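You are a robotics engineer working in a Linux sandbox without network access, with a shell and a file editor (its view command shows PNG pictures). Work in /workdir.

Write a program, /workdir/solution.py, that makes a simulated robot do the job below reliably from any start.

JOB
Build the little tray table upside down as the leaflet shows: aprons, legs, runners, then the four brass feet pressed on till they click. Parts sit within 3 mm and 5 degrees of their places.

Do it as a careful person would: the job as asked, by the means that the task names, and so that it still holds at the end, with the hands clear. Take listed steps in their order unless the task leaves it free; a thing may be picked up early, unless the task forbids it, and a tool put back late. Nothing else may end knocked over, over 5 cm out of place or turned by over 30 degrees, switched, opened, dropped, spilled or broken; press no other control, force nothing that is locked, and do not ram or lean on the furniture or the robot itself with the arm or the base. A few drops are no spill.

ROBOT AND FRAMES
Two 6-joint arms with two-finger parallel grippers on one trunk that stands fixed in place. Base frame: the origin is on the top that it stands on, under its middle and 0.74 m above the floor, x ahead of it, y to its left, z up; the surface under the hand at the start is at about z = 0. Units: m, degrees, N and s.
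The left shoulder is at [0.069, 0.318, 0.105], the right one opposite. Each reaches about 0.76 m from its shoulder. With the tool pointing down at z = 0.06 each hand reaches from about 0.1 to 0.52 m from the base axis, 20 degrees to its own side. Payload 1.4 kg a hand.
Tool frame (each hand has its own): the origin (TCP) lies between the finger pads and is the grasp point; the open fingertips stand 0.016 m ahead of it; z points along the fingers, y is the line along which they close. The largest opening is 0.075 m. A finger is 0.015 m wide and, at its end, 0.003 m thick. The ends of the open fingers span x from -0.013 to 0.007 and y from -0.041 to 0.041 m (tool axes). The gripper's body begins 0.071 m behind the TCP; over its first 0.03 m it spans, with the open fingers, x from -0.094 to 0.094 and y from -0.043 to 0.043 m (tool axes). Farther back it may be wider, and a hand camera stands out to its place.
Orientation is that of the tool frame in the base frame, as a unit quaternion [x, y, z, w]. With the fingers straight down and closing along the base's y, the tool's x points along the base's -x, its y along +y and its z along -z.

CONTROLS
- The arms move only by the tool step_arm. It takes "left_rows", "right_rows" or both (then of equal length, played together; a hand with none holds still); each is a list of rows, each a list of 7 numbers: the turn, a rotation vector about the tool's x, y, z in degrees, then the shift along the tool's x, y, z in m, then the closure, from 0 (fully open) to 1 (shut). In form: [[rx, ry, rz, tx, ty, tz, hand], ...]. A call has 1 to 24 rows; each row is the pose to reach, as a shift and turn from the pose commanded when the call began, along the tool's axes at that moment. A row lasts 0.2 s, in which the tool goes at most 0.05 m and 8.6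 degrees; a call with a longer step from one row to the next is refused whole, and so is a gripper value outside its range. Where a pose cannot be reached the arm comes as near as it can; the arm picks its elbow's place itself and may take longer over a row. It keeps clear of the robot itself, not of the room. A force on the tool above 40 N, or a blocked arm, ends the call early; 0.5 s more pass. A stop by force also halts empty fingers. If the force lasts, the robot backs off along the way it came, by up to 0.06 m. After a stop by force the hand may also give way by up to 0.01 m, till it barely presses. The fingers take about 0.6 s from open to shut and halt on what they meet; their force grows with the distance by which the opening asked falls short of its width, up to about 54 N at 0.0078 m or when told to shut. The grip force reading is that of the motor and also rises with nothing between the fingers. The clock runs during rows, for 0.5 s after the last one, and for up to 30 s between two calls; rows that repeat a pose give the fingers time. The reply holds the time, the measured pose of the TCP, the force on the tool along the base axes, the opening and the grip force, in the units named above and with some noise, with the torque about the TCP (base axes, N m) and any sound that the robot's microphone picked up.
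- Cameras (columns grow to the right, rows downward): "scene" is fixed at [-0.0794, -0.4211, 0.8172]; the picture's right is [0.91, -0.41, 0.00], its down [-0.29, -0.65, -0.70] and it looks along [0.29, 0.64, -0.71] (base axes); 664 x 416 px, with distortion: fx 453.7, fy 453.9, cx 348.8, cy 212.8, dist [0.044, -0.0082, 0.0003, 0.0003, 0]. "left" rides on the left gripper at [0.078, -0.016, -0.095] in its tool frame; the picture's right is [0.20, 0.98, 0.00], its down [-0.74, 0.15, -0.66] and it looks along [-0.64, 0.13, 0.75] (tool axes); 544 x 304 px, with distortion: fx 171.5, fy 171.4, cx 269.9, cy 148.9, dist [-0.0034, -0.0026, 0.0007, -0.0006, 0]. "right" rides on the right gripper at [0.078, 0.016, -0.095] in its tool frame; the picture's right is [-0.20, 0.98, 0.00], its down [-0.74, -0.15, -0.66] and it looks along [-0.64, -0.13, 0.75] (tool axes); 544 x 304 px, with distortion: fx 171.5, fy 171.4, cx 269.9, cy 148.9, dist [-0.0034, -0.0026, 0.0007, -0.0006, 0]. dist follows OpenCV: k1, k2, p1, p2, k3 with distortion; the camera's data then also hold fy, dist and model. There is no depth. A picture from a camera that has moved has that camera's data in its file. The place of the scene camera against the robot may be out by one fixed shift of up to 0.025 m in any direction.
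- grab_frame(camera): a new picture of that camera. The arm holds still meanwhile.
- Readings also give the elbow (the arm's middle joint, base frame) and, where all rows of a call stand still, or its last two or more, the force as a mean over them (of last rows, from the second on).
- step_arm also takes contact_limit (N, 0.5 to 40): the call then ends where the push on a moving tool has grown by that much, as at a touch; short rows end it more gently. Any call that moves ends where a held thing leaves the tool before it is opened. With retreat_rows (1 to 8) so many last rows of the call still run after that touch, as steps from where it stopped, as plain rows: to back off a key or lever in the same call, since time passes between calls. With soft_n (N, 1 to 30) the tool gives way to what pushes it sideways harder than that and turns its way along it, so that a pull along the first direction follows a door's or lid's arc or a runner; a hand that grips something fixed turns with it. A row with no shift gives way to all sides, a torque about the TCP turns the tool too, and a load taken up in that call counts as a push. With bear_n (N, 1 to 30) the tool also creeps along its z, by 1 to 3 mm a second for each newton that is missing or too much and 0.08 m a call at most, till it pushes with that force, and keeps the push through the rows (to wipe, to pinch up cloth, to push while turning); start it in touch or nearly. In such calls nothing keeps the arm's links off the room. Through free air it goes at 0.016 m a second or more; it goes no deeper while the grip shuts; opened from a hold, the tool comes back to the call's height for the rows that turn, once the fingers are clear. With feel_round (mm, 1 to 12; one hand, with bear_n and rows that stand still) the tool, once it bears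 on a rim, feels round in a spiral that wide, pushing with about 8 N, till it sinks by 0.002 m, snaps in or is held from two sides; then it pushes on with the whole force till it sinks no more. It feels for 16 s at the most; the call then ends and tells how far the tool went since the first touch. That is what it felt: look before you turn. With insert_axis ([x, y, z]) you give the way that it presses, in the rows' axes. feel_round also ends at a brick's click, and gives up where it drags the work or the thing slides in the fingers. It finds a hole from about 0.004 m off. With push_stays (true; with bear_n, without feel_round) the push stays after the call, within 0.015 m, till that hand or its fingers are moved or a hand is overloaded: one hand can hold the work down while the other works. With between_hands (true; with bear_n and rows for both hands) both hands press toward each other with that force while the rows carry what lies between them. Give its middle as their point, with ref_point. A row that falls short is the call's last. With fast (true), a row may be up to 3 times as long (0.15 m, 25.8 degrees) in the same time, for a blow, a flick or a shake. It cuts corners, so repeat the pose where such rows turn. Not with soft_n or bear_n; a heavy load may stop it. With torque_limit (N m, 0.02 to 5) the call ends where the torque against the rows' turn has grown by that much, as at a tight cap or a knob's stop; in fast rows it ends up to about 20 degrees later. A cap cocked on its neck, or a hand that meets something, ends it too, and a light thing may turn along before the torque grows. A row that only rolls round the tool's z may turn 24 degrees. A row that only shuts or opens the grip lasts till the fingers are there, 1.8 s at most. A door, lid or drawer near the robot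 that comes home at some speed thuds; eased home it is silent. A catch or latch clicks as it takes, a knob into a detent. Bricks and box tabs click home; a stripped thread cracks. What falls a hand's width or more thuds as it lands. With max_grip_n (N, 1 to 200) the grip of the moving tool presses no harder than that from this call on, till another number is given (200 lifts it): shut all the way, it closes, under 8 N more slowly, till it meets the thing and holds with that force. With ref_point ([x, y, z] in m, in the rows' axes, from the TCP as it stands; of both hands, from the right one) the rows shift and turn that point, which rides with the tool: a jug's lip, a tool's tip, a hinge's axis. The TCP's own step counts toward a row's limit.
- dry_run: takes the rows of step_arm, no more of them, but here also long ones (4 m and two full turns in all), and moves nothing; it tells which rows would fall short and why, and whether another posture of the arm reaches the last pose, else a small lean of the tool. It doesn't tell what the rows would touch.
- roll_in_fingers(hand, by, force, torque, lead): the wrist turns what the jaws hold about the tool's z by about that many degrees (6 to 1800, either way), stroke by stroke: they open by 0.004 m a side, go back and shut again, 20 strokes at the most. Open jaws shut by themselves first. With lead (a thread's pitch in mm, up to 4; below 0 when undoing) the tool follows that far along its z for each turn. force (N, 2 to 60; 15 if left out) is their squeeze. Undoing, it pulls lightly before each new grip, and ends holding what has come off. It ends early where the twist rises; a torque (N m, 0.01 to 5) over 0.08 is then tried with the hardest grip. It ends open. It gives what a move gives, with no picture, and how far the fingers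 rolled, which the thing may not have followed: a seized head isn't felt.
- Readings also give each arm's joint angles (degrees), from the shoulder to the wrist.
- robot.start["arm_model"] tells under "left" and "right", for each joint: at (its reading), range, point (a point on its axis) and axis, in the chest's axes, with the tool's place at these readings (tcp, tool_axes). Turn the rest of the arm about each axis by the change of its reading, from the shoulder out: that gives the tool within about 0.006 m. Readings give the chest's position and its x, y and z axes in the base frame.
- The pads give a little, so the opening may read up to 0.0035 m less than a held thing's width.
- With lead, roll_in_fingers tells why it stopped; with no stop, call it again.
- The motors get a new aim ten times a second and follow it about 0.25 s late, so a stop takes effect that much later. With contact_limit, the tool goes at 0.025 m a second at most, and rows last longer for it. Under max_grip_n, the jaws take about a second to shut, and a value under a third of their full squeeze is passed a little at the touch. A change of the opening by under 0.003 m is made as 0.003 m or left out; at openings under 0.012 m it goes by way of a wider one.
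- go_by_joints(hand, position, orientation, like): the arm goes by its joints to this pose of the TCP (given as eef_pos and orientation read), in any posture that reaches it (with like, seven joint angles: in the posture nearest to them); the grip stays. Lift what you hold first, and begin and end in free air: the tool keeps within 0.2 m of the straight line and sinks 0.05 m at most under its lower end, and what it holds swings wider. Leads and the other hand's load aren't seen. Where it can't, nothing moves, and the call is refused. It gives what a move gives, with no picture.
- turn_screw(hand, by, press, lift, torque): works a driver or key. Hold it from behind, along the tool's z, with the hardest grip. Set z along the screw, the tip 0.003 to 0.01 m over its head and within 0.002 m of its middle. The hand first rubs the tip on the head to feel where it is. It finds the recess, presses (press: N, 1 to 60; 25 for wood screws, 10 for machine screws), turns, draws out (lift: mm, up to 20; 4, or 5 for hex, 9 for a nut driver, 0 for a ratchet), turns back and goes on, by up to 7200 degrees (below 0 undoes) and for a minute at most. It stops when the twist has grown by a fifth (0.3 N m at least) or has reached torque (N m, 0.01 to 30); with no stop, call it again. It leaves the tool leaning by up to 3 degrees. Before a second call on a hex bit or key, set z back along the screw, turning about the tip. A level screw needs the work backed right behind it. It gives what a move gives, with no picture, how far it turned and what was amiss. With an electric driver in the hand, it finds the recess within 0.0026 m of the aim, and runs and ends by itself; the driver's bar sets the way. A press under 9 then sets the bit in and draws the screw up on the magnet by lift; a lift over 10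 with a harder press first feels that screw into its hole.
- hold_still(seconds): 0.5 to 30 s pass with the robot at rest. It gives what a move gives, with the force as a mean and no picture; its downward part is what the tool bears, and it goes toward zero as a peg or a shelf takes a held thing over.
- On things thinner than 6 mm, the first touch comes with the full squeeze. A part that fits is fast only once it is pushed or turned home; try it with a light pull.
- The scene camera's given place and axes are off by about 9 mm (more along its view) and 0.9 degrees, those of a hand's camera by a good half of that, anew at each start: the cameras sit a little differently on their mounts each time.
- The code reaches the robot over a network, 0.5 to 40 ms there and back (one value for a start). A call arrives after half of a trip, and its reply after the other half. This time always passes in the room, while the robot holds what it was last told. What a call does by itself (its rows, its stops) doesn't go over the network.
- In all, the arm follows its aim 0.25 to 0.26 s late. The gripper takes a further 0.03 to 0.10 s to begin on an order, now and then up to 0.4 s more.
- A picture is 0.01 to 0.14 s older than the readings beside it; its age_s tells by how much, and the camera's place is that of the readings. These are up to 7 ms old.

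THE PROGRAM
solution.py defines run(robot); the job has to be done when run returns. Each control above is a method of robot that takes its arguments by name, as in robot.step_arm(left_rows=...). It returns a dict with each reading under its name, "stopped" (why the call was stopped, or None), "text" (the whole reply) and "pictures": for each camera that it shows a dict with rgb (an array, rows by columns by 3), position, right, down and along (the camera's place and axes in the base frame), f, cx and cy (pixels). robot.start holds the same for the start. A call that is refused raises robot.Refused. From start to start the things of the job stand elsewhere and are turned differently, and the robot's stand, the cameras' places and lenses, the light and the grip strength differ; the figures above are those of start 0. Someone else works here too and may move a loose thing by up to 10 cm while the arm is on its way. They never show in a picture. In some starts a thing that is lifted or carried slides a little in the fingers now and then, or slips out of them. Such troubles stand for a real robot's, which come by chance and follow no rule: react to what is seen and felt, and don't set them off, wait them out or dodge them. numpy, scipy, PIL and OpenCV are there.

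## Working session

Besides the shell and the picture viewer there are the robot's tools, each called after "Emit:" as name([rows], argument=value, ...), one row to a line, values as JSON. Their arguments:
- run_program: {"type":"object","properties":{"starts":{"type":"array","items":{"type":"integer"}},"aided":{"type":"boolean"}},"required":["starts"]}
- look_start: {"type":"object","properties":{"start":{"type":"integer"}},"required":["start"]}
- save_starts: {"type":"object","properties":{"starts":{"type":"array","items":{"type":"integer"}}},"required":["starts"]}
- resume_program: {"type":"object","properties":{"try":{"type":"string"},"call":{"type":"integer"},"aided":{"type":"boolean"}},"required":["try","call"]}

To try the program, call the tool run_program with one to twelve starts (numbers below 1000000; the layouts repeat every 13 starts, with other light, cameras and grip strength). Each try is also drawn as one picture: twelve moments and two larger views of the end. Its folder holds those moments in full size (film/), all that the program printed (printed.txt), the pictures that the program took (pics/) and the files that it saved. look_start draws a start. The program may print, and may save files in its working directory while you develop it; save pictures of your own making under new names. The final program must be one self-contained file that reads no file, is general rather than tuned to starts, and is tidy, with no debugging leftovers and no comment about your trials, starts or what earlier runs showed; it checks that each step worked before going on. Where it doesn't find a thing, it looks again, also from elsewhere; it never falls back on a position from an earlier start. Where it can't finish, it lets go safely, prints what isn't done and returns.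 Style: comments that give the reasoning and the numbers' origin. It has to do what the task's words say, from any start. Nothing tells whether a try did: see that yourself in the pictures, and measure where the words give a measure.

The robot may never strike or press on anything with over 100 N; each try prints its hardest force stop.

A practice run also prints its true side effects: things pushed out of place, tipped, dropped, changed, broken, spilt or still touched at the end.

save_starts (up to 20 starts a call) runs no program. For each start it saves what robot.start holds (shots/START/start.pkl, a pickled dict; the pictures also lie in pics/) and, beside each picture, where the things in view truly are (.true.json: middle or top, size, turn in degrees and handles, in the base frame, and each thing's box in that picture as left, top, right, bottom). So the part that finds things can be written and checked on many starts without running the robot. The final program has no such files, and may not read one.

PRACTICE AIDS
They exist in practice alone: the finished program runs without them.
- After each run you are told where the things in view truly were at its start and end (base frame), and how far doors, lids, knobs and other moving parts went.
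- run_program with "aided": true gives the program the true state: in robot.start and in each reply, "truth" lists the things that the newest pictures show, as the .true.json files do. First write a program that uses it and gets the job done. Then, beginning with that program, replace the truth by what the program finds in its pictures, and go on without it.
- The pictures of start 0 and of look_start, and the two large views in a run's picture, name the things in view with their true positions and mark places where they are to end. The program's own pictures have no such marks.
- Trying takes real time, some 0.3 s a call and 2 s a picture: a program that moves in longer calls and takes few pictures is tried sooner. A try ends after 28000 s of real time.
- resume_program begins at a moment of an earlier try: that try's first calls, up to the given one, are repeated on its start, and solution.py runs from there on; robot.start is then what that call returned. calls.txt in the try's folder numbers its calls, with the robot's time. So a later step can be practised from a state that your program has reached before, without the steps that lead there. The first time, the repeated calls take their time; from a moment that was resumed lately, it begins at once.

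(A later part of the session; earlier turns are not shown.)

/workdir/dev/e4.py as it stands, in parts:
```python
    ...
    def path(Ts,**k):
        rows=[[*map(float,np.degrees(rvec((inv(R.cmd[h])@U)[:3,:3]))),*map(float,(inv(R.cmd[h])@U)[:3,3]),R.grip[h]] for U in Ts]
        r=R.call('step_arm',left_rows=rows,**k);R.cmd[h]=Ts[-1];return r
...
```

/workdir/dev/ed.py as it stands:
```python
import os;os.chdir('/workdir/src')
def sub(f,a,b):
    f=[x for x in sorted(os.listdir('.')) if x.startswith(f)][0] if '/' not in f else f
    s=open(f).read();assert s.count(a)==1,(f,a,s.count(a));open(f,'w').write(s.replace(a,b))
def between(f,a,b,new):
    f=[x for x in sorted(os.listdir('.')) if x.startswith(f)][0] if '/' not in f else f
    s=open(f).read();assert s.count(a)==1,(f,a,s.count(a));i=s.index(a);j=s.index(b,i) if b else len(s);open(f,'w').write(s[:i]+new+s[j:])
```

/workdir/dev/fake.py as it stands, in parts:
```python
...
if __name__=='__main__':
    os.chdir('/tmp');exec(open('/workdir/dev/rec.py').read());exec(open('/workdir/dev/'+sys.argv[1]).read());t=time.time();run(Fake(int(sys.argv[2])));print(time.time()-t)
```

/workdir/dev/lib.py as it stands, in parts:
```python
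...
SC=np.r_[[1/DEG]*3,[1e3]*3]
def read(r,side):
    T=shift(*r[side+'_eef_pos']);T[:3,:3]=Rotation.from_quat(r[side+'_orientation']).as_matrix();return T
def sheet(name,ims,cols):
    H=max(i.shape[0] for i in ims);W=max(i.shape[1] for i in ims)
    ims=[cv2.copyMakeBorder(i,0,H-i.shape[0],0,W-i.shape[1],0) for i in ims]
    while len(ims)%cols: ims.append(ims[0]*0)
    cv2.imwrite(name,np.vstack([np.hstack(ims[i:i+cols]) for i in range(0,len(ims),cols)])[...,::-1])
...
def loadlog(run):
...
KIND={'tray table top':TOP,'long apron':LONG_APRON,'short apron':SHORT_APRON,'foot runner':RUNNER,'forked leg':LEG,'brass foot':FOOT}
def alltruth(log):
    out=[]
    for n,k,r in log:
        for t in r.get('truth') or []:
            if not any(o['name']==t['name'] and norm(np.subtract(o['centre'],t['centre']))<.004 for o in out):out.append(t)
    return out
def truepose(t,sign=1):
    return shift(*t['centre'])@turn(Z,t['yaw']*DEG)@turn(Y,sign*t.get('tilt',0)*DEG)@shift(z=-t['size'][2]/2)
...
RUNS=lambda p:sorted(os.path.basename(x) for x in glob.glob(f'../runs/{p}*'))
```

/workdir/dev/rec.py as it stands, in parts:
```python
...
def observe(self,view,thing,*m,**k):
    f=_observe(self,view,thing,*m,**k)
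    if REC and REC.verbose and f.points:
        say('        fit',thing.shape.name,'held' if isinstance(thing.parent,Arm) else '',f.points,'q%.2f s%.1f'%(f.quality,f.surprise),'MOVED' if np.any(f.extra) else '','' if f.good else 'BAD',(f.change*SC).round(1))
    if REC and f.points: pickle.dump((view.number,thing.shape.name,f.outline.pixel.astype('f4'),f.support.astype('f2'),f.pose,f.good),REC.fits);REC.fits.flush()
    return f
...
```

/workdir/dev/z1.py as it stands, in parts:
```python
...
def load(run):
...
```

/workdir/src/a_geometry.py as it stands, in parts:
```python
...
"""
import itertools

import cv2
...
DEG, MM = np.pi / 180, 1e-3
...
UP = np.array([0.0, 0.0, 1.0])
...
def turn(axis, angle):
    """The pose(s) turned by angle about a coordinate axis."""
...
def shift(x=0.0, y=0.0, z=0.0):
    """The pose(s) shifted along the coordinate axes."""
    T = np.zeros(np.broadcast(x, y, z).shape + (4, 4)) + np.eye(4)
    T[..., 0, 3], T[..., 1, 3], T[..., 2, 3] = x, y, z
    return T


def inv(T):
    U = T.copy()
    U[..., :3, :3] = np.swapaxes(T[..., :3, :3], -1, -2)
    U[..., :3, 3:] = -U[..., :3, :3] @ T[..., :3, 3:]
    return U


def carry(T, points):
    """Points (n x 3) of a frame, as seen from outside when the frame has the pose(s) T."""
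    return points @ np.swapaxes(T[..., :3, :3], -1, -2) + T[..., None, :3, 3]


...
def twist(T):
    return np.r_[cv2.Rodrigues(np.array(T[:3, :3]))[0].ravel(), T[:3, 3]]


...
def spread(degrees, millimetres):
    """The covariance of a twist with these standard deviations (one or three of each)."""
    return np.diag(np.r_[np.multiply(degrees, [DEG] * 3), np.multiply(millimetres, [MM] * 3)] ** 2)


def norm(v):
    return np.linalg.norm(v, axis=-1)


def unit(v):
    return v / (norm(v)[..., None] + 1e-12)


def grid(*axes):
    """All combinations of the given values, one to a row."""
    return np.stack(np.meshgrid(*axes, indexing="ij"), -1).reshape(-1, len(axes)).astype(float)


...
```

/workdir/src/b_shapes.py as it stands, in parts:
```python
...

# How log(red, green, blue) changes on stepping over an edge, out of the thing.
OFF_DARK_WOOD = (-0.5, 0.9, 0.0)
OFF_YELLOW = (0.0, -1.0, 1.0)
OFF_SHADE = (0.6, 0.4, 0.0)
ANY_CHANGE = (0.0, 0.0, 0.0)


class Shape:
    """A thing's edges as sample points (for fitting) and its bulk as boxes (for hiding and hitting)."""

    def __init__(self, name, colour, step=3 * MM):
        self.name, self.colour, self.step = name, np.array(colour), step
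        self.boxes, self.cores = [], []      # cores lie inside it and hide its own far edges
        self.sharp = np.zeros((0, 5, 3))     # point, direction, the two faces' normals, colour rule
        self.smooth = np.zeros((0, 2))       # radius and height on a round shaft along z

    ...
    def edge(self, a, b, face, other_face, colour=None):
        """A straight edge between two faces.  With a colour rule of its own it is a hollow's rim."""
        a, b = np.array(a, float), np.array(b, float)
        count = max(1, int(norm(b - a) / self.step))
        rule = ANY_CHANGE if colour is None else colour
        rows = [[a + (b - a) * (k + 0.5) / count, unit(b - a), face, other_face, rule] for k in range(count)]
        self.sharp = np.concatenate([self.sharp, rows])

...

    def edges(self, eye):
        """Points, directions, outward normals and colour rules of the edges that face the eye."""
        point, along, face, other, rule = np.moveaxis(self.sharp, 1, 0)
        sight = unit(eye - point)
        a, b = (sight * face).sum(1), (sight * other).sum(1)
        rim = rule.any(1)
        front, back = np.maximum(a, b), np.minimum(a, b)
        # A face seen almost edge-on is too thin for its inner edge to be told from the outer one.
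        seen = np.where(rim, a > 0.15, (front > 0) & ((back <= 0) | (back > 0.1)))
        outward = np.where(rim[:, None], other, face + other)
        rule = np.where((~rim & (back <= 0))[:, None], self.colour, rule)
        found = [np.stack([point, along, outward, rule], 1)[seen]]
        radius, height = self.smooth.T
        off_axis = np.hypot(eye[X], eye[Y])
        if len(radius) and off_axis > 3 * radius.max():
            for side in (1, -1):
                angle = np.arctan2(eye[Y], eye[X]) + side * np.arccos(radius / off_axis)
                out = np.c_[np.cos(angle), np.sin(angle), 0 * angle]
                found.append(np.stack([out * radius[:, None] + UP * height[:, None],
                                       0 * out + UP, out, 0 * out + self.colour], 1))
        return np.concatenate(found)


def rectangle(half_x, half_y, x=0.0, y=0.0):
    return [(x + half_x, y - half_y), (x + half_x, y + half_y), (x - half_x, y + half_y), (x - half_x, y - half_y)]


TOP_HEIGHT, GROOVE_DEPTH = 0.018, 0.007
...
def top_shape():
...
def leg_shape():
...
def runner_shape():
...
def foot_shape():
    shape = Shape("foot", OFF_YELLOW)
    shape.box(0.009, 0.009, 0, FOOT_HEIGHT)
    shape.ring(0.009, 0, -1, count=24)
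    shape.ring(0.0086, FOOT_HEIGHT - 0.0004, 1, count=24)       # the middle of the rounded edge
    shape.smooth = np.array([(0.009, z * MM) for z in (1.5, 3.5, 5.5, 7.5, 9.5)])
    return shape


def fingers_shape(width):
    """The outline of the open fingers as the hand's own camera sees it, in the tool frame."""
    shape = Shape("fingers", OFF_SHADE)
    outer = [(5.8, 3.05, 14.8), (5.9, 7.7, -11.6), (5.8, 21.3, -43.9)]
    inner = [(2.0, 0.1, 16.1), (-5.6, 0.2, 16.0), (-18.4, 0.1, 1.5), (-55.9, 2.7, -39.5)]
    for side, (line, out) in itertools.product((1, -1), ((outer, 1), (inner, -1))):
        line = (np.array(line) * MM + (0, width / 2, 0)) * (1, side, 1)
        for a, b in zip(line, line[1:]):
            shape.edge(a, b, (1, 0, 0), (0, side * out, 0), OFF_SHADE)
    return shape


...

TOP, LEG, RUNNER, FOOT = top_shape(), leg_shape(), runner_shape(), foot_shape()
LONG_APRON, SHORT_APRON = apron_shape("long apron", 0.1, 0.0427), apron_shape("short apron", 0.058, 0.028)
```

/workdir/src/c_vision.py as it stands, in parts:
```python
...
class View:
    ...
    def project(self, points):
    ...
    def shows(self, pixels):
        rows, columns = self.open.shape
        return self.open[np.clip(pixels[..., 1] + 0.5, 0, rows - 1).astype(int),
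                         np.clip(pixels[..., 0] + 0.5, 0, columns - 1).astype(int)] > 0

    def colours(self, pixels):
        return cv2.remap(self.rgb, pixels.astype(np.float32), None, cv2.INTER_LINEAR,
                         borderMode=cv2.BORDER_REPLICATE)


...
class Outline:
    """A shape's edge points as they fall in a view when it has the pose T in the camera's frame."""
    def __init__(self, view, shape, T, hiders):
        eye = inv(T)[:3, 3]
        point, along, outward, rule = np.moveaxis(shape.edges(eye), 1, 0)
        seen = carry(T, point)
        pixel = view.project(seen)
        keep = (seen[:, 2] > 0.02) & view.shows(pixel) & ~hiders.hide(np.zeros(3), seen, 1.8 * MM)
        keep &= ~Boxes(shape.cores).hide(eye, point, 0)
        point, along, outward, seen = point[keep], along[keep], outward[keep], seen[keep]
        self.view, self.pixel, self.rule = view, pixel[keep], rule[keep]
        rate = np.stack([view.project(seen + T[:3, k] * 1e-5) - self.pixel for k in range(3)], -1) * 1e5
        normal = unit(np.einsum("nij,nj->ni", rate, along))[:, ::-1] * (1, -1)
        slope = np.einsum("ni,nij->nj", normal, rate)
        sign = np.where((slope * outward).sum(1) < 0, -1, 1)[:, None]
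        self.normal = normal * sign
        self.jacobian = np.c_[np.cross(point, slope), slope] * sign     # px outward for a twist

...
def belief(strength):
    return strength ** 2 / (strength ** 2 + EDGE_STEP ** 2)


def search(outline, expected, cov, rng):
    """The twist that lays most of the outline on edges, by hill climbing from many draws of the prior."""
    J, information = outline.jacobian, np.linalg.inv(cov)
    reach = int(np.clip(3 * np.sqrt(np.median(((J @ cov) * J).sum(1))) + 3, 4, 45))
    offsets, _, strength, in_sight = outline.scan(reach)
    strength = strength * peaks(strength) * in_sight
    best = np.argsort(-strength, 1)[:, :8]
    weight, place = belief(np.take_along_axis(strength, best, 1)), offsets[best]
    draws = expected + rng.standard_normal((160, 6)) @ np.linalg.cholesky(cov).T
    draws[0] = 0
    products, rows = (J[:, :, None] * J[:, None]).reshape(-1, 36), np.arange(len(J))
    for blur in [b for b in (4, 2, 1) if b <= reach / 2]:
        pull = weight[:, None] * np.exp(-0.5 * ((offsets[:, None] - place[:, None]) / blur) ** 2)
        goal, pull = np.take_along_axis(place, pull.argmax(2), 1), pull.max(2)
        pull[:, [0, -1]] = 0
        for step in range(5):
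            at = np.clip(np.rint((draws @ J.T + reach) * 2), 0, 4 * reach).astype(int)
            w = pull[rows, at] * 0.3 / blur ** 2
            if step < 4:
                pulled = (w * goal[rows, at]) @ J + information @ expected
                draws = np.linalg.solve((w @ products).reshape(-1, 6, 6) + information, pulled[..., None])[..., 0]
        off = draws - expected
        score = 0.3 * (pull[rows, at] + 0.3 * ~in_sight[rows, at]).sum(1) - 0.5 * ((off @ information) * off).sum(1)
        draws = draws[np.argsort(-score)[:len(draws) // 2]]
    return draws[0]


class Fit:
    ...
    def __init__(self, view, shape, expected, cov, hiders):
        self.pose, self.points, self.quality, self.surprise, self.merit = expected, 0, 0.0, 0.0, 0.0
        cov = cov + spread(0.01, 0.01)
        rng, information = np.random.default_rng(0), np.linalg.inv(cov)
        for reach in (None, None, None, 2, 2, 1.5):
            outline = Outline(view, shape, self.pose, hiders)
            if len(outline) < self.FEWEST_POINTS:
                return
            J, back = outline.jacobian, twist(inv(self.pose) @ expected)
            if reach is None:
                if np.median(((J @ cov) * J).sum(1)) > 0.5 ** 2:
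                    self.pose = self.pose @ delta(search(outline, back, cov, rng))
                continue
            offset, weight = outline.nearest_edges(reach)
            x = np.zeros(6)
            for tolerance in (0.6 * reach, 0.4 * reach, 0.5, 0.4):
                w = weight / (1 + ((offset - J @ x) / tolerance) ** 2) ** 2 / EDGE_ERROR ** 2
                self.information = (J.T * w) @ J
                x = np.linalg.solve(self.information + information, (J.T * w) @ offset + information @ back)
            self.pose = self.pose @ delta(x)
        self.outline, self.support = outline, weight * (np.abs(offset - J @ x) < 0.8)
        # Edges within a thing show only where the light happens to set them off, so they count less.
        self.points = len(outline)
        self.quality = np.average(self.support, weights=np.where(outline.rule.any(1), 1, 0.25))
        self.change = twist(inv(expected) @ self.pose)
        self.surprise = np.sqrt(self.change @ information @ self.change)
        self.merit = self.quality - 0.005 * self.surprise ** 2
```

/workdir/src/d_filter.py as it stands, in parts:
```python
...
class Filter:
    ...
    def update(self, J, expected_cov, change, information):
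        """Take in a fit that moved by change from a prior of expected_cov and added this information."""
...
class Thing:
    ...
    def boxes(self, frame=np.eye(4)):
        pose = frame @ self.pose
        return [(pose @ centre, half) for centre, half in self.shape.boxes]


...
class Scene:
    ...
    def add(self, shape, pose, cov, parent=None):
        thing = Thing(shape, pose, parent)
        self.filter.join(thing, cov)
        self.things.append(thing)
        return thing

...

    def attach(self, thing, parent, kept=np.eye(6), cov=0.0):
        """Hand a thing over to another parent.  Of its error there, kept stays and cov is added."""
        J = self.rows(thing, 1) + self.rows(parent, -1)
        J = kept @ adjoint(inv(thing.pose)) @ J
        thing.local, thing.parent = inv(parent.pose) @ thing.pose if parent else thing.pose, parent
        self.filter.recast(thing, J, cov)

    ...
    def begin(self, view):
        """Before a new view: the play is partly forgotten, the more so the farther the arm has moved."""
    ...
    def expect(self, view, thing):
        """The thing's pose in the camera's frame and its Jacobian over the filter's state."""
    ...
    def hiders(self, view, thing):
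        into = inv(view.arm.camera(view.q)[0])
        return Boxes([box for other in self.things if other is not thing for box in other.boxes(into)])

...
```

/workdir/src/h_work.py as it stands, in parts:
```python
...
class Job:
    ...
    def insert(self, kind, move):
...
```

View /workdir/pics/a.png

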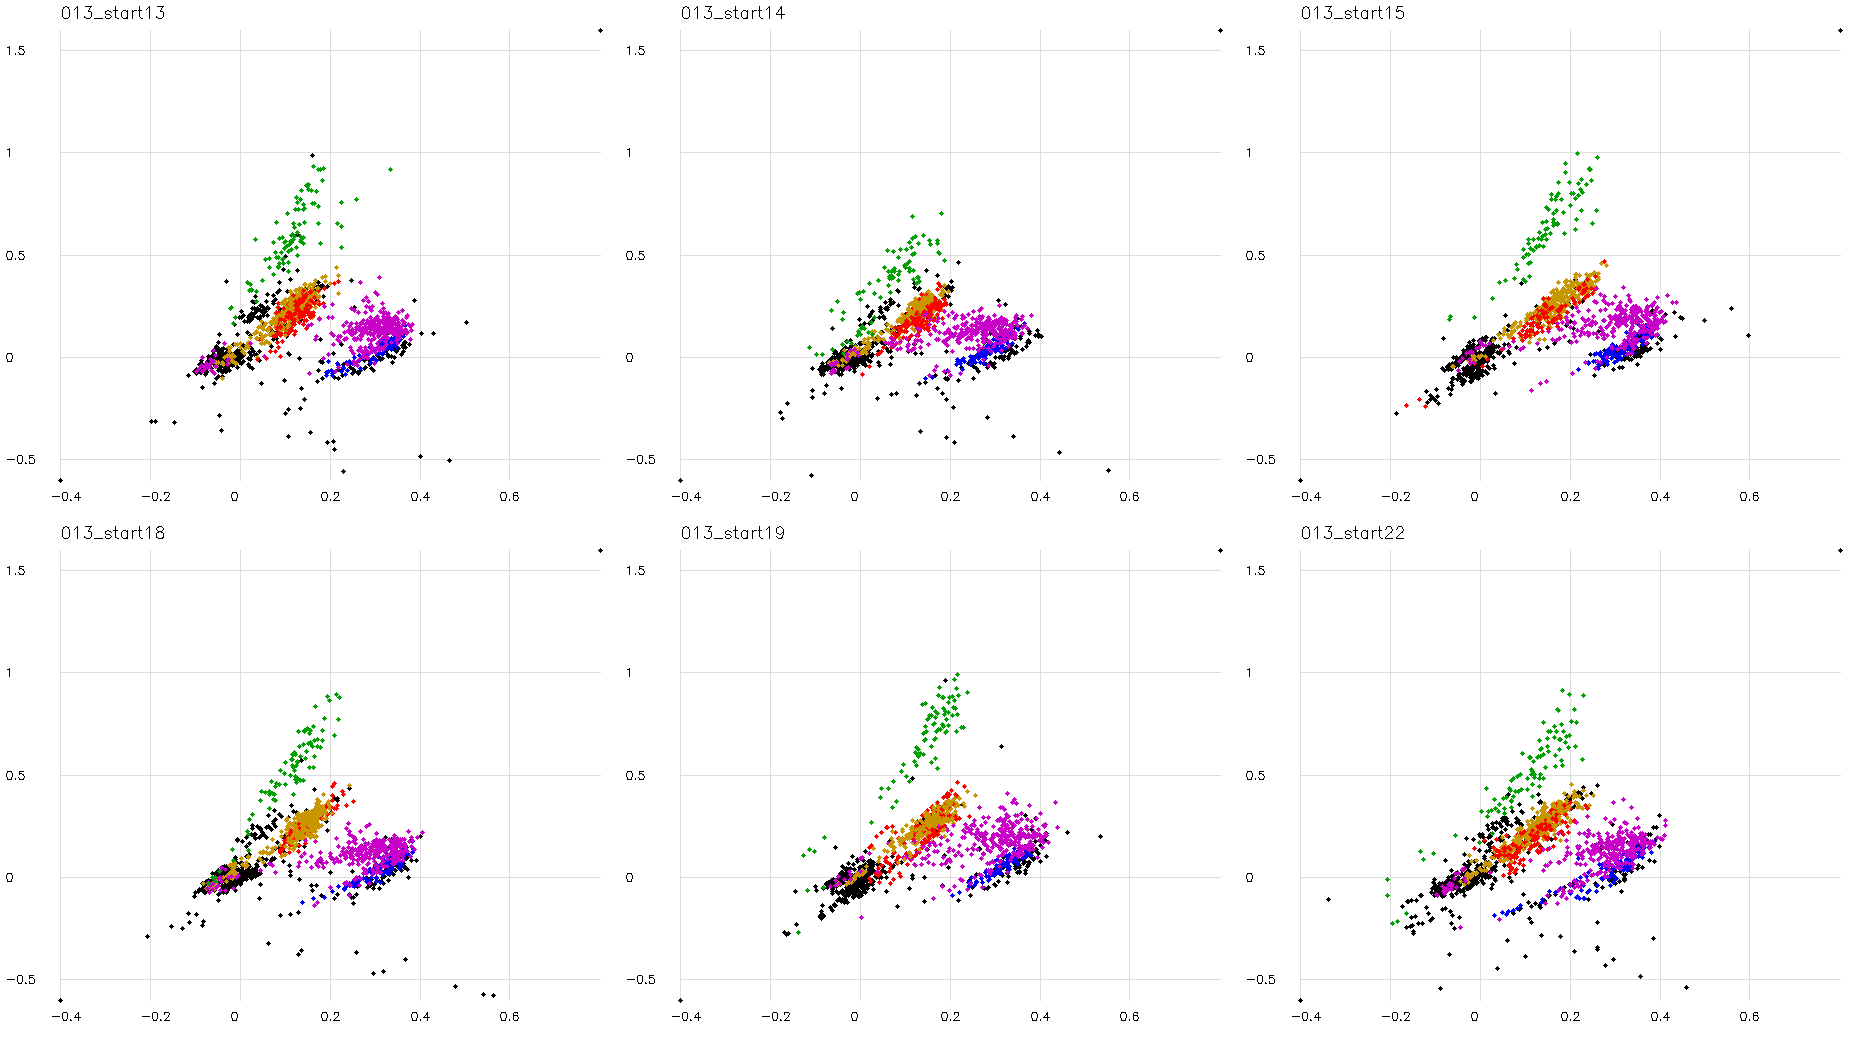

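```bash
cd /workdir/dev && cat > /tmp/e.py <<'E'
import sys;sys.path.insert(0,'/workdir/dev')
from ed import *
sub('a_','import itertools\n','import contextlib\nimport copy\nimport itertools\n')
sub('b_','''# How log(red, green, blue) changes on stepping over an edge, out of the thing.
OFF_DARK_WOOD = (-0.5, 0.9, 0.0)
OFF_YELLOW = (0.0, -1.0, 1.0)
OFF_SHADE = (0.6, 0.4, 0.0)
ANY_CHANGE = (0.0, 0.0, 0.0)
''','''DARK_WOOD, LIGHT_WOOD, BRASS, PAPER, SHADE = range(5)
# How log(red, green, blue) changes on stepping over an edge, out of each of these.
STEP_OFF = np.array([(-0.5, 0.9, 0), (0, -1, 1), (0, -1, 1), (0.5, 0, -1), (0.6, 0.4, 0)])
ANY_CHANGE = (0, 0, 0)
''')
sub('b_','''    def __init__(self, name, colour, step=3 * MM):
        self.name, self.colour, self.step = name, np.array(colour), step
''','''    def __init__(self, name, tint, step=3 * MM):
        self.name, self.tint, self.colour, self.step = name, tint, STEP_OFF[tint], step
''')
import re
s=open('b_shapes.py').read()
s=s.replace('OFF_DARK_WOOD','DARK_WOOD').replace('Shape("foot", OFF_YELLOW)','Shape("foot", BRASS)').replace('OFF_YELLOW','LIGHT_WOOD').replace('Shape("fingers", OFF_SHADE)','Shape("fingers", SHADE)').replace('OFF_SHADE','STEP_OFF[SHADE]')
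open('b_shapes.py','w').write(s)
between('b_','    def edges(self, eye):','def rectangle','''    def edges(self, eye):
        """Points, directions, outward normals, colour rules and trust of the edges that face the eye."""
        point, along, face, other, rule = np.moveaxis(self.sharp, 1, 0)
        sight = unit(eye - point)
        a, b = (sight * face).sum(1), (sight * other).sum(1)
        rim = rule.any(1)
        front, back = np.maximum(a, b), np.minimum(a, b)
        # A face seen almost edge-on is too thin for its inner edge to be told from the outer one,
        # and it mirrors the bench, so that the outer one is doubtful too.
        seen = np.where(rim, a > 0.15, (front > 0) & ((back <= 0) | (back > 0.1)))
        trust = np.where(~rim & (front < 0.12), 0.2, 1)[seen]
        outward = np.where(rim[:, None], other, face + other)
        rule = np.where((~rim & (back <= 0))[:, None], self.colour, rule)
        found = [np.stack([point, along, outward, rule], 1)[seen]]
        radius, height = self.smooth.T
        off_axis = np.hypot(eye[X], eye[Y])
        if len(radius) and off_axis > 3 * radius.max():
            for side in (1, -1):
                angle = np.arctan2(eye[Y], eye[X]) + side * np.arccos(radius / off_axis)
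                out = np.c_[np.cos(angle), np.sin(angle), 0 * angle]
                found.append(np.stack([out * radius[:, None] + UP * height[:, None],
                                       0 * out + UP, out, 0 * out + self.colour], 1))
        found = np.concatenate(found)
        return *np.moveaxis(found, 1, 0), np.r_[trust, np.ones(len(found) - len(trust))]


''')
sub('b_','''def fingers_shape(width):''','''def leaflet_shape():
    """A tent of card, 0.42 m long, whose faces lean by 20 degrees.  The origin is at the foot of its front."""
    shape = Shape("leaflet", PAPER, 10 * MM)
    face = turn(X, -20 * DEG)
    shape.boxes.append((face @ shift(0, 0.01, 0.141), (0.21, 0.01, 0.141)))
    shape.boxes.append((shift(0, 0.12, 0.07), (0.21, 0.065, 0.07)))
    corners = carry(face, np.array([(-0.21, 0, 0.282), (-0.21, 0, 0), (0.21, 0, 0), (0.21, 0, 0.282)]))
    for a, b in zip(corners, corners[1:]):
        shape.edge(a, b, -face[:3, Y], face[:3, Y] + 0.01 * np.cross(face[:3, Y], unit(b - a)))
    return shape


def fingers_shape(width):''')
sub('b_','TOP, LEG, RUNNER, FOOT = top_shape(), leg_shape(), runner_shape(), foot_shape()','TOP, LEG, RUNNER, FOOT, LEAFLET = top_shape(), leg_shape(), runner_shape(), foot_shape(), leaflet_shape()')
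sub('c_','point, along, outward, rule = np.moveaxis(shape.edges(eye), 1, 0)','point, along, outward, rule, trust = shape.edges(eye)')
sub('c_','self.view, self.pixel, self.rule = view, pixel[keep], rule[keep]','self.view, self.pixel, self.rule, self.trust = view, pixel[keep], rule[keep], trust[keep]')
sub('c_','weight, place = belief(np.take_along_axis(strength, best, 1)), offsets[best]','weight, place = belief(np.take_along_axis(strength, best, 1)) * outline.trust[:, None], offsets[best]')
sub('c_','w = weight / (1 + ((offset','w = weight * outline.trust / (1 + ((offset')
sub('c_','weights=np.where(outline.rule.any(1), 1, 0.25))','weights=np.where(outline.rule.any(1), 1, 0.25) * outline.trust)')
sub('d_','''    def attach(self, thing''','''    @contextlib.contextmanager
    def tentatively(self):
        """Whatever is added or believed in here is forgotten afterward."""
        items = [self, self.filter, *self.filter.owners]
        saved = [{name: copy.copy(value) for name, value in vars(item).items()
                  if isinstance(value, (list, np.ndarray))} for item in items]
        yield
        for item, state in zip(items, saved):
            vars(item).update(state)

    def attach(self, thing''')
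E
python3 /tmp/e.py
cat > ../src/f_finding.py <<'E'
# -------------------------------------------------------------------------------- finding things

def ramp(value, low, high):
    return np.clip((value - low) / (high - low), 0, 1)


def chroma(rgb):
    """Log of red over green, of green over blue, and of green."""
    log = np.log(rgb + 8)
    return np.stack([log[..., 0] - log[..., 1], log[..., 1] - log[..., 2], log[..., 1]], -1)


def tints(view):
    """How much each pixel looks like dark wood, light wood, brass and paper, from 0 to 1.

    Colours are taken relative to the bench, which cancels the camera's cast.  As (u, v), dark wood
    then measures about (0.32, 0.1), light wood (0.15, 0.27), brass (0.13, 0.6), paper (-0.12, -0.22)
    and the bamboo basket (0.04, 0.22); glare draws all of them toward zero.
    """
    u, v, light = np.moveaxis(chroma(view.rgb) - view.arm.bench_colour, -1, 0)
    red = ramp(u - 0.6 * v, 0.06, 0.18)
    return np.stack([red * ramp(v, -0.3, -0.15),
                     ramp(u + 0.6 * v, 0.08, 0.22) * ramp(u - 0.3 * v, 0, 0.04) * (1 - red),
                     ramp(v - 1.7 * u, 0.1, 0.3) * ramp(v, 0.2, 0.45),
                     ramp(-v, 0.08, 0.18) * ramp(-u, 0, 0.06) * ramp(light, -0.3, 0)], -1).astype(np.float32)


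def silhouette(view, boxes):
    """The pixels that these boxes (base frame) cover in a view."""
    covered, into = np.zeros_like(view.open), inv(view.arm.camera(view.q)[0])
    for pose, half in boxes:
        corners = carry(into @ pose, grid((1, -1), (1, -1), (1, -1)) * half)
        if corners[:, 2].max() > 0.03:
            pixels = np.clip(view.project(corners) * 16, -1e5, 1e5).astype(np.int32)
            cv2.fillConvexPoly(covered, cv2.convexHull(pixels), 1, shift=4)
    return covered > 0


def colour_match(scene, views, thing):
    """The thing's own colour within its silhouettes: as a share of their pixels, and as a matched filter.

    The filter's answer is greatest for the true shape, whatever the contrast.  Pixels that another
    thing of that colour explains are left out.
    """
    total = area = 0.0
    tint = thing.shape.tint
    others = [box for other in scene.things if other is not thing and other.shape.tint in (tint, PAPER)
              for box in other.boxes()]
    for view in views:
        inside = silhouette(view, thing.boxes()) & (view.open > 0)
        if inside.any():
            inside &= ~silhouette(view, others)
            total, area = total + view.tints[inside, tint].sum(), area + inside.sum()
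    return total / (area + 20), total / np.sqrt(area + 20)


class Overview:
    """The bench from above, as the mean of many views.  What stands at a layer's height is sharp in it."""

    CELL = 2 * MM
    XS, YS = np.arange(0, 0.64, CELL), np.arange(-0.82, 0.82, CELL)
    POINTS = grid(XS, YS, (0,)).reshape(len(XS), len(YS), 3).astype(np.float32)

    def __init__(self, views):
        self.views = views

    def layer(self, height, picture):
        """The mean over the views of picture(view), near and steep views counting most."""
        total, weights = 0.0, 0.02
        for view in self.views:
            camera = view.arm.camera(view.q)[0]
            seen = carry((inv(camera) @ shift(z=height)).astype(np.float32), self.POINTS)
            pixels = view.project(seen).astype(np.float32)
            weight = view.shows(pixels) * (seen[..., 2] > 0.03) * (camera[Z, 3] - height) * 0.09 / norm(seen) ** 3
            total, weights = total + weight * cv2.remap(picture(view), pixels, None, cv2.INTER_LINEAR), weights + weight
        return (total / weights).astype(np.float32)

    def peaks(self, layer, half_x, half_y, yaws, count):
        """The poses at which a rectangle is most filled and its surroundings least."""
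        margin = 0.012 + 0.1 * half_y
        side = np.arange(-1, 1.001, 1 / np.ceil((np.hypot(half_x, half_y) + margin) / self.CELL))
        points = grid(side, side, (0,)) * self.CELL * (len(side) // 2)
        answers = []
        for yaw in yaws:
            beyond = (np.abs(carry(turn(Z, -yaw), points))[:, :2] - (half_x, half_y)).max(1).reshape(len(side), -1)
            inside, around = 1.0 * (beyond <= 0), 1.0 * ((beyond > 0.3 * margin) & (beyond < margin))
            answers.append(cv2.filter2D(layer, -1, inside / inside.sum() - around / around.sum(),
                                        borderType=cv2.BORDER_CONSTANT))
        best, which, found = np.max(answers, 0), np.argmax(answers, 0), []
        while len(found) < count and best.max() > 0.06:
            at = np.unravel_index(best.argmax(), best.shape)
            pose = shift(*self.POINTS[at]) @ turn(Z, yaws[which[at]])
            found.append((pose, best[at]))
            best[(np.abs(carry(inv(pose), self.POINTS))[..., :2] < (half_x + margin, half_y + margin)).all(-1)] = 0
        return found

E
cat > z3.py <<'E'
from z1 import *
def bench(S,V):
    for a in S.arms:
        C=[]
        for v in V:
            if v.arm is a:
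                p=carry(inv(a.camera(v.q)[0]),G[40:230:5,80:-80:5].reshape(-1,3));px=v.project(p);px=px[v.shows(px)&(p[:,2]>.03)]
                if len(px):C.append(chroma(v.colours(px[None]))[0])
        a.bench_colour=np.median(np.vstack(C),0)
    for v in V:v.tints=tints(v)
if __name__=='__main__':
  ims=[]
  for run in sys.argv[1:]:
    S,V,T=load(run);bench(S,V);O=Overview(V);t=time.time()
    L=O.layer(.018,lambda v:v.tints[...,0]);print(time.time()-t)
    (P,sc),=O.peaks(L,.13,.095,np.arange(0,180,4)*DEG,1);print(time.time()-t)
    tt=truepose([t for t in T if t['name']=='tray table top'][0]);print(run,sc,twist(inv(tt)@P)*SC)
    top=S.add(TOP,P,spread((.01,.01,4),(12,12,.1)))
    def vis(v,t):
        e,_=S.expect(v,t);return len(Outline(v,t.shape,e,S.hiders(v,t)))/(norm(e[:3,3])+.1)**2
    for v in sorted(V,key=lambda v:-vis(v,top)):
        if vis(v,top)>400:S.begin(v);f=S.observe(v,top,quality=.6);print(v.arm.side[0],f.points,round(f.quality,2),round(f.surprise,1),end=' | ')
    print(twist(inv(tt)@top.pose)*SC)
    W=O.layer(.02,lambda v:v.tints[...,1]);B=O.layer(.012,lambda v:v.tints[...,2]);Pp=O.layer(.01,lambda v:v.tints[...,3])
    R=np.min([O.layer(h,lambda v:v.tints[...,0]) for h in(.03,.06,.09)],0)
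    im=np.stack([R+Pp*.5,W+Pp*.5,B*2+Pp*.5],-1);im[...,1]+=B
    ims.append(cv2.resize((np.clip(im,0,1)*255).astype('u1')[::-1,::-1],None,fx=1.2,fy=1.2))
  sheet('../pics/a.png',ims,2)
E
python3 z3.py 013_start13 013_start14 013_start15 013_start18 013_start19 013_start22
```

```text
0.5697708129882812
1.6030805110931396
013_start13 0.85827285 [  0.       0.     179.       2.6025  -6.7991   0.    ]
l 668 0.91 1.3 | l 608 0.93 1.5 | l 349 0.92 2.9 | l 313 0.93 3.3 | l 454 0.91 1.9 | l 298 0.92 1.2 | r 595 0.79 1.3 | r 754 0.79 2.1 | r 393 0.88 2.8 | r 363 0.75 0.6 | l 190 0.94 0.9 | [  -0.0001    0.0003 -179.5126   -1.584    -1.6102   -0.0003]
0.5171465873718262
1.5094740390777588
013_start14 0.8906019 [   0.        0.     -177.       -6.8862   -1.6063    0.    ]
l 578 0.87 0.5 | l 740 0.87 3.3 | l 645 0.87 2.6 | l 499 0.87 2.5 | r 754 0.69 2.2 | r 557 0.77 2.6 | r 616 0.83 2.2 | l 501 0.87 2.4 | r 434 0.75 3.0 | l 148 0.78 1.4 | [   0.0001   -0.0007 -179.8121   -0.8126   -2.6012    0.004 ]
0.5026650428771973
1.4862799644470215
013_start15 0.6177601 [  0.       0.     180.       8.1419  24.2221   0.    ]
r 509 0.93 2.8 | r 754 0.91 2.6 | r 585 0.92 2.8 | r 719 0.93 2.0 | r 365 0.91 3.8 | r 426 0.92 2.6 | l 701 0.82 1.1 | l 511 0.87 2.6 | l 465 0.85 1.8 | l 449 0.8 1.1 | r 237 0.93 1.2 | [   0.0012    0.0011 -179.2283   -1.3862    3.1901   -0.0005]
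0.43729329109191895
1.2866084575653076
013_start18 0.65429044 [   0.    0. -178.   10.   13.    0.]
l 593 0.92 2.3 | l 747 0.92 2.7 | l 657 0.9 2.7 | l 534 0.91 3.3 | r 744 0.84 1.3 | r 561 0.87 2.1 | r 656 0.9 2.1 | l 541 0.92 2.3 | r 444 0.89 1.9 | l 174 0.82 2.8 | [ -0.0007  -0.0004 179.8277  -0.5369  -3.2683   0.0043]
0.39406681060791016
1.2206201553344727
013_start19 0.8107225 [  0.       0.     179.      -2.087   -4.9643   0.    ]
r 574 0.94 1.3 | r 600 0.92 2.2 | r 297 0.94 2.8 | l 637 0.92 1.6 | r 295 0.93 2.1 | r 429 0.93 2.7 | r 329 0.91 1.1 | l 644 0.83 1.1 | l 304 0.92 1.3 | l 259 0.86 1.2 | r 178 0.92 2.7 | [ -0.0009  -0.0002 179.2513   8.6913   1.8008   0.0023]
0.3798329830169678
1.1389133930206299
013_start22 0.7648983 [   0.    0. -178.    8.  -13.    0.]
l 732 0.86 2.2 | l 730 0.88 1.7 | r 754 0.81 1.1 | l 320 0.89 1.6 | l 284 0.94 1.8 | r 754 0.76 2.6 | l 184 0.92 1.2 | l 180 0.9 2.8 | l 209 0.91 0.4 | r 236 0.82 1.7 | [  -0.0002    0.0001 -179.6178   -4.1107   -4.9801    0.0004]
```

View /workdir/pics/a.png

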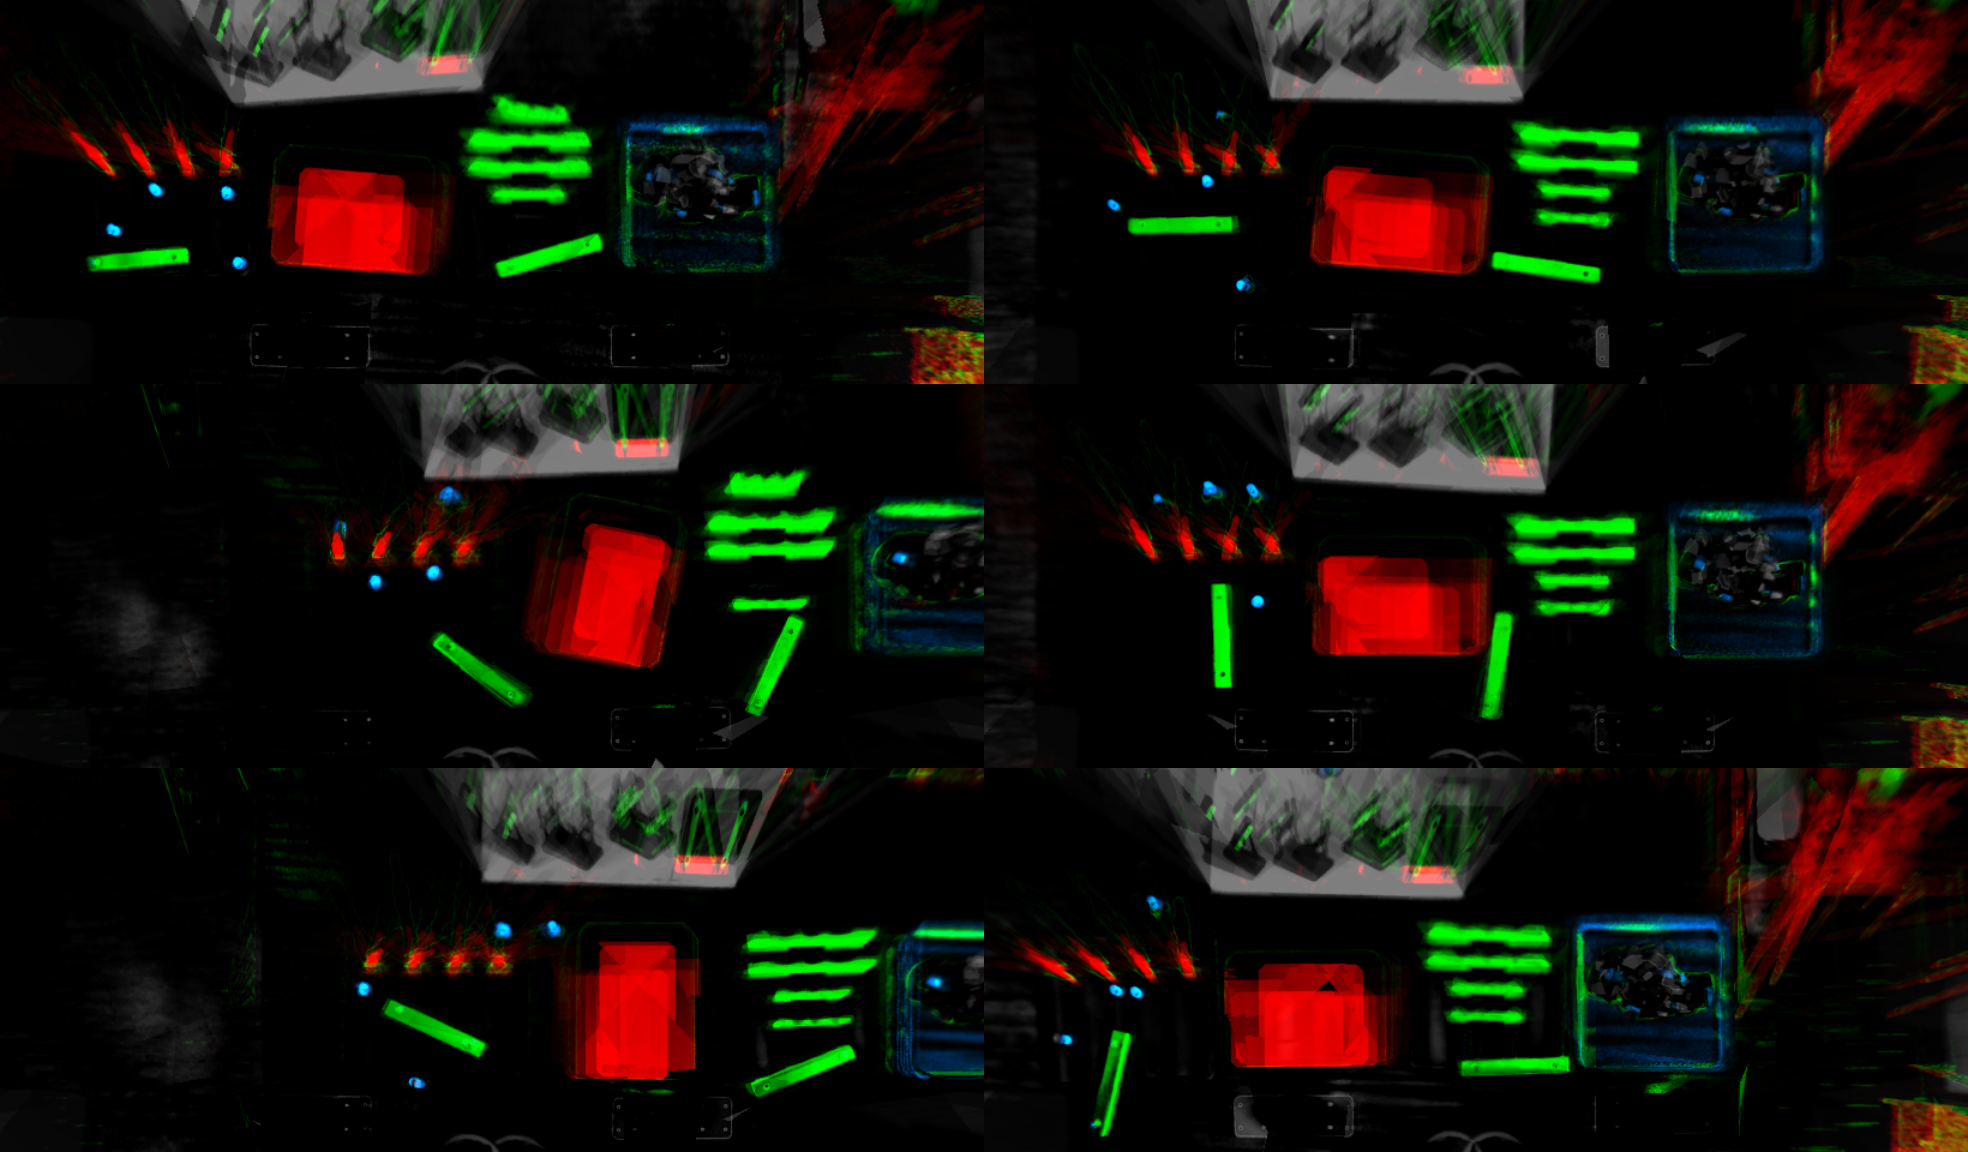

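```bash
cd /workdir/dev && python3 - <<'E'
from lib import *
for r in RUNS('008'):
    T=alltruth(loadlog(r))
    print(r,[(t['name'][-6:],t['centre'],t['size'],t['yaw']) for t in T if t['name'] not in KIND and 'tray' not in t['name'][-5:] and 'leaf' not in t['name']], [ (t['name']) for t in T if t['name'] not in KIND][5:])
E
cat > /tmp/e.py <<'E'
import sys;sys.path.insert(0,'/workdir/dev')
from ed import *
sub('b_','''DARK_WOOD, LIGHT_WOOD, BRASS, PAPER, SHADE = range(5)''','''DARK_WOOD, LIGHT_WOOD, BRASS, BAMBOO, PAPER, SHADE = range(6)''')
sub('b_','(0, -1, 1), (0, -1, 1), (0.5','(0, -1, 1), (0, -1, 1), (0, -1, 1), (0.5')
sub('f_','''                     ramp(-v, 0.08''','''                     ramp(v - 1.7 * u, 0.05, 0.12) * ramp(v, 0.08, 0.16),
                     ramp(-v, 0.08''')
E
python3 /tmp/e.py
```

```text
Traceback (most recent call last):
  File "<stdin>", line 4, in <module>
KeyError: 'size'
```

```bash
cd /workdir/dev && python3 - <<'E'
from lib import *
for r in RUNS('008'):
    T=alltruth(loadlog(r))
    print(r,[{k:v for k,v in t.items() if k in('centre','size','yaw','top')} for t in T if 'bask' in t['name'] or 'cloth' in t['name']], len(T))
E
```

```text
008_start13 [{'centre': [0.329, -0.333, 0.024]}, {'centre': [0.305, -0.345, 0.018], 'size': [0.24, 0.24, 0.035], 'yaw': -90.0}] 20
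008_start14 [{'centre': [0.329, -0.433, 0.024]}, {'centre': [0.305, -0.445, 0.018], 'size': [0.24, 0.24, 0.035], 'yaw': -90.0}] 20
008_start15 [] 18
008_start16 [{'centre': [0.329, -0.333, 0.024]}, {'centre': [0.305, -0.345, 0.018], 'size': [0.24, 0.24, 0.035], 'yaw': -90.0}] 20
008_start17 [{'centre': [0.329, -0.733, 0.024]}, {'centre': [0.305, -0.745, 0.018], 'size': [0.24, 0.24, 0.035], 'yaw': -90.0}] 20
008_start18 [{'centre': [0.329, -0.433, 0.024]}, {'centre': [0.305, -0.445, 0.018], 'size': [0.24, 0.24, 0.035], 'yaw': -90.0}] 20
008_start19 [{'centre': [0.279, -0.783, 0.024]}, {'centre': [0.255, -0.795, 0.018], 'size': [0.24, 0.24, 0.035], 'yaw': -90.0}] 20
008_start20 [{'centre': [0.329, -0.433, 0.024]}, {'centre': [0.305, -0.445, 0.018], 'size': [0.24, 0.24, 0.035], 'yaw': -90.0}] 20
008_start21 [{'centre': [0.329, -0.333, 0.024]}, {'centre': [0.305, -0.345, 0.018], 'size': [0.24, 0.24, 0.035], 'yaw': -90.0}] 20
008_start22 [{'centre': [0.279, -0.283, 0.024]}, {'centre': [0.255, -0.295, 0.018], 'size': [0.24, 0.24, 0.035], 'yaw': -90.0}] 20
008_start24 [{'centre': [0.329, -0.333, 0.024]}, {'centre': [0.305, -0.345, 0.018], 'size': [0.24, 0.24, 0.035], 'yaw': -90.0}] 20
```

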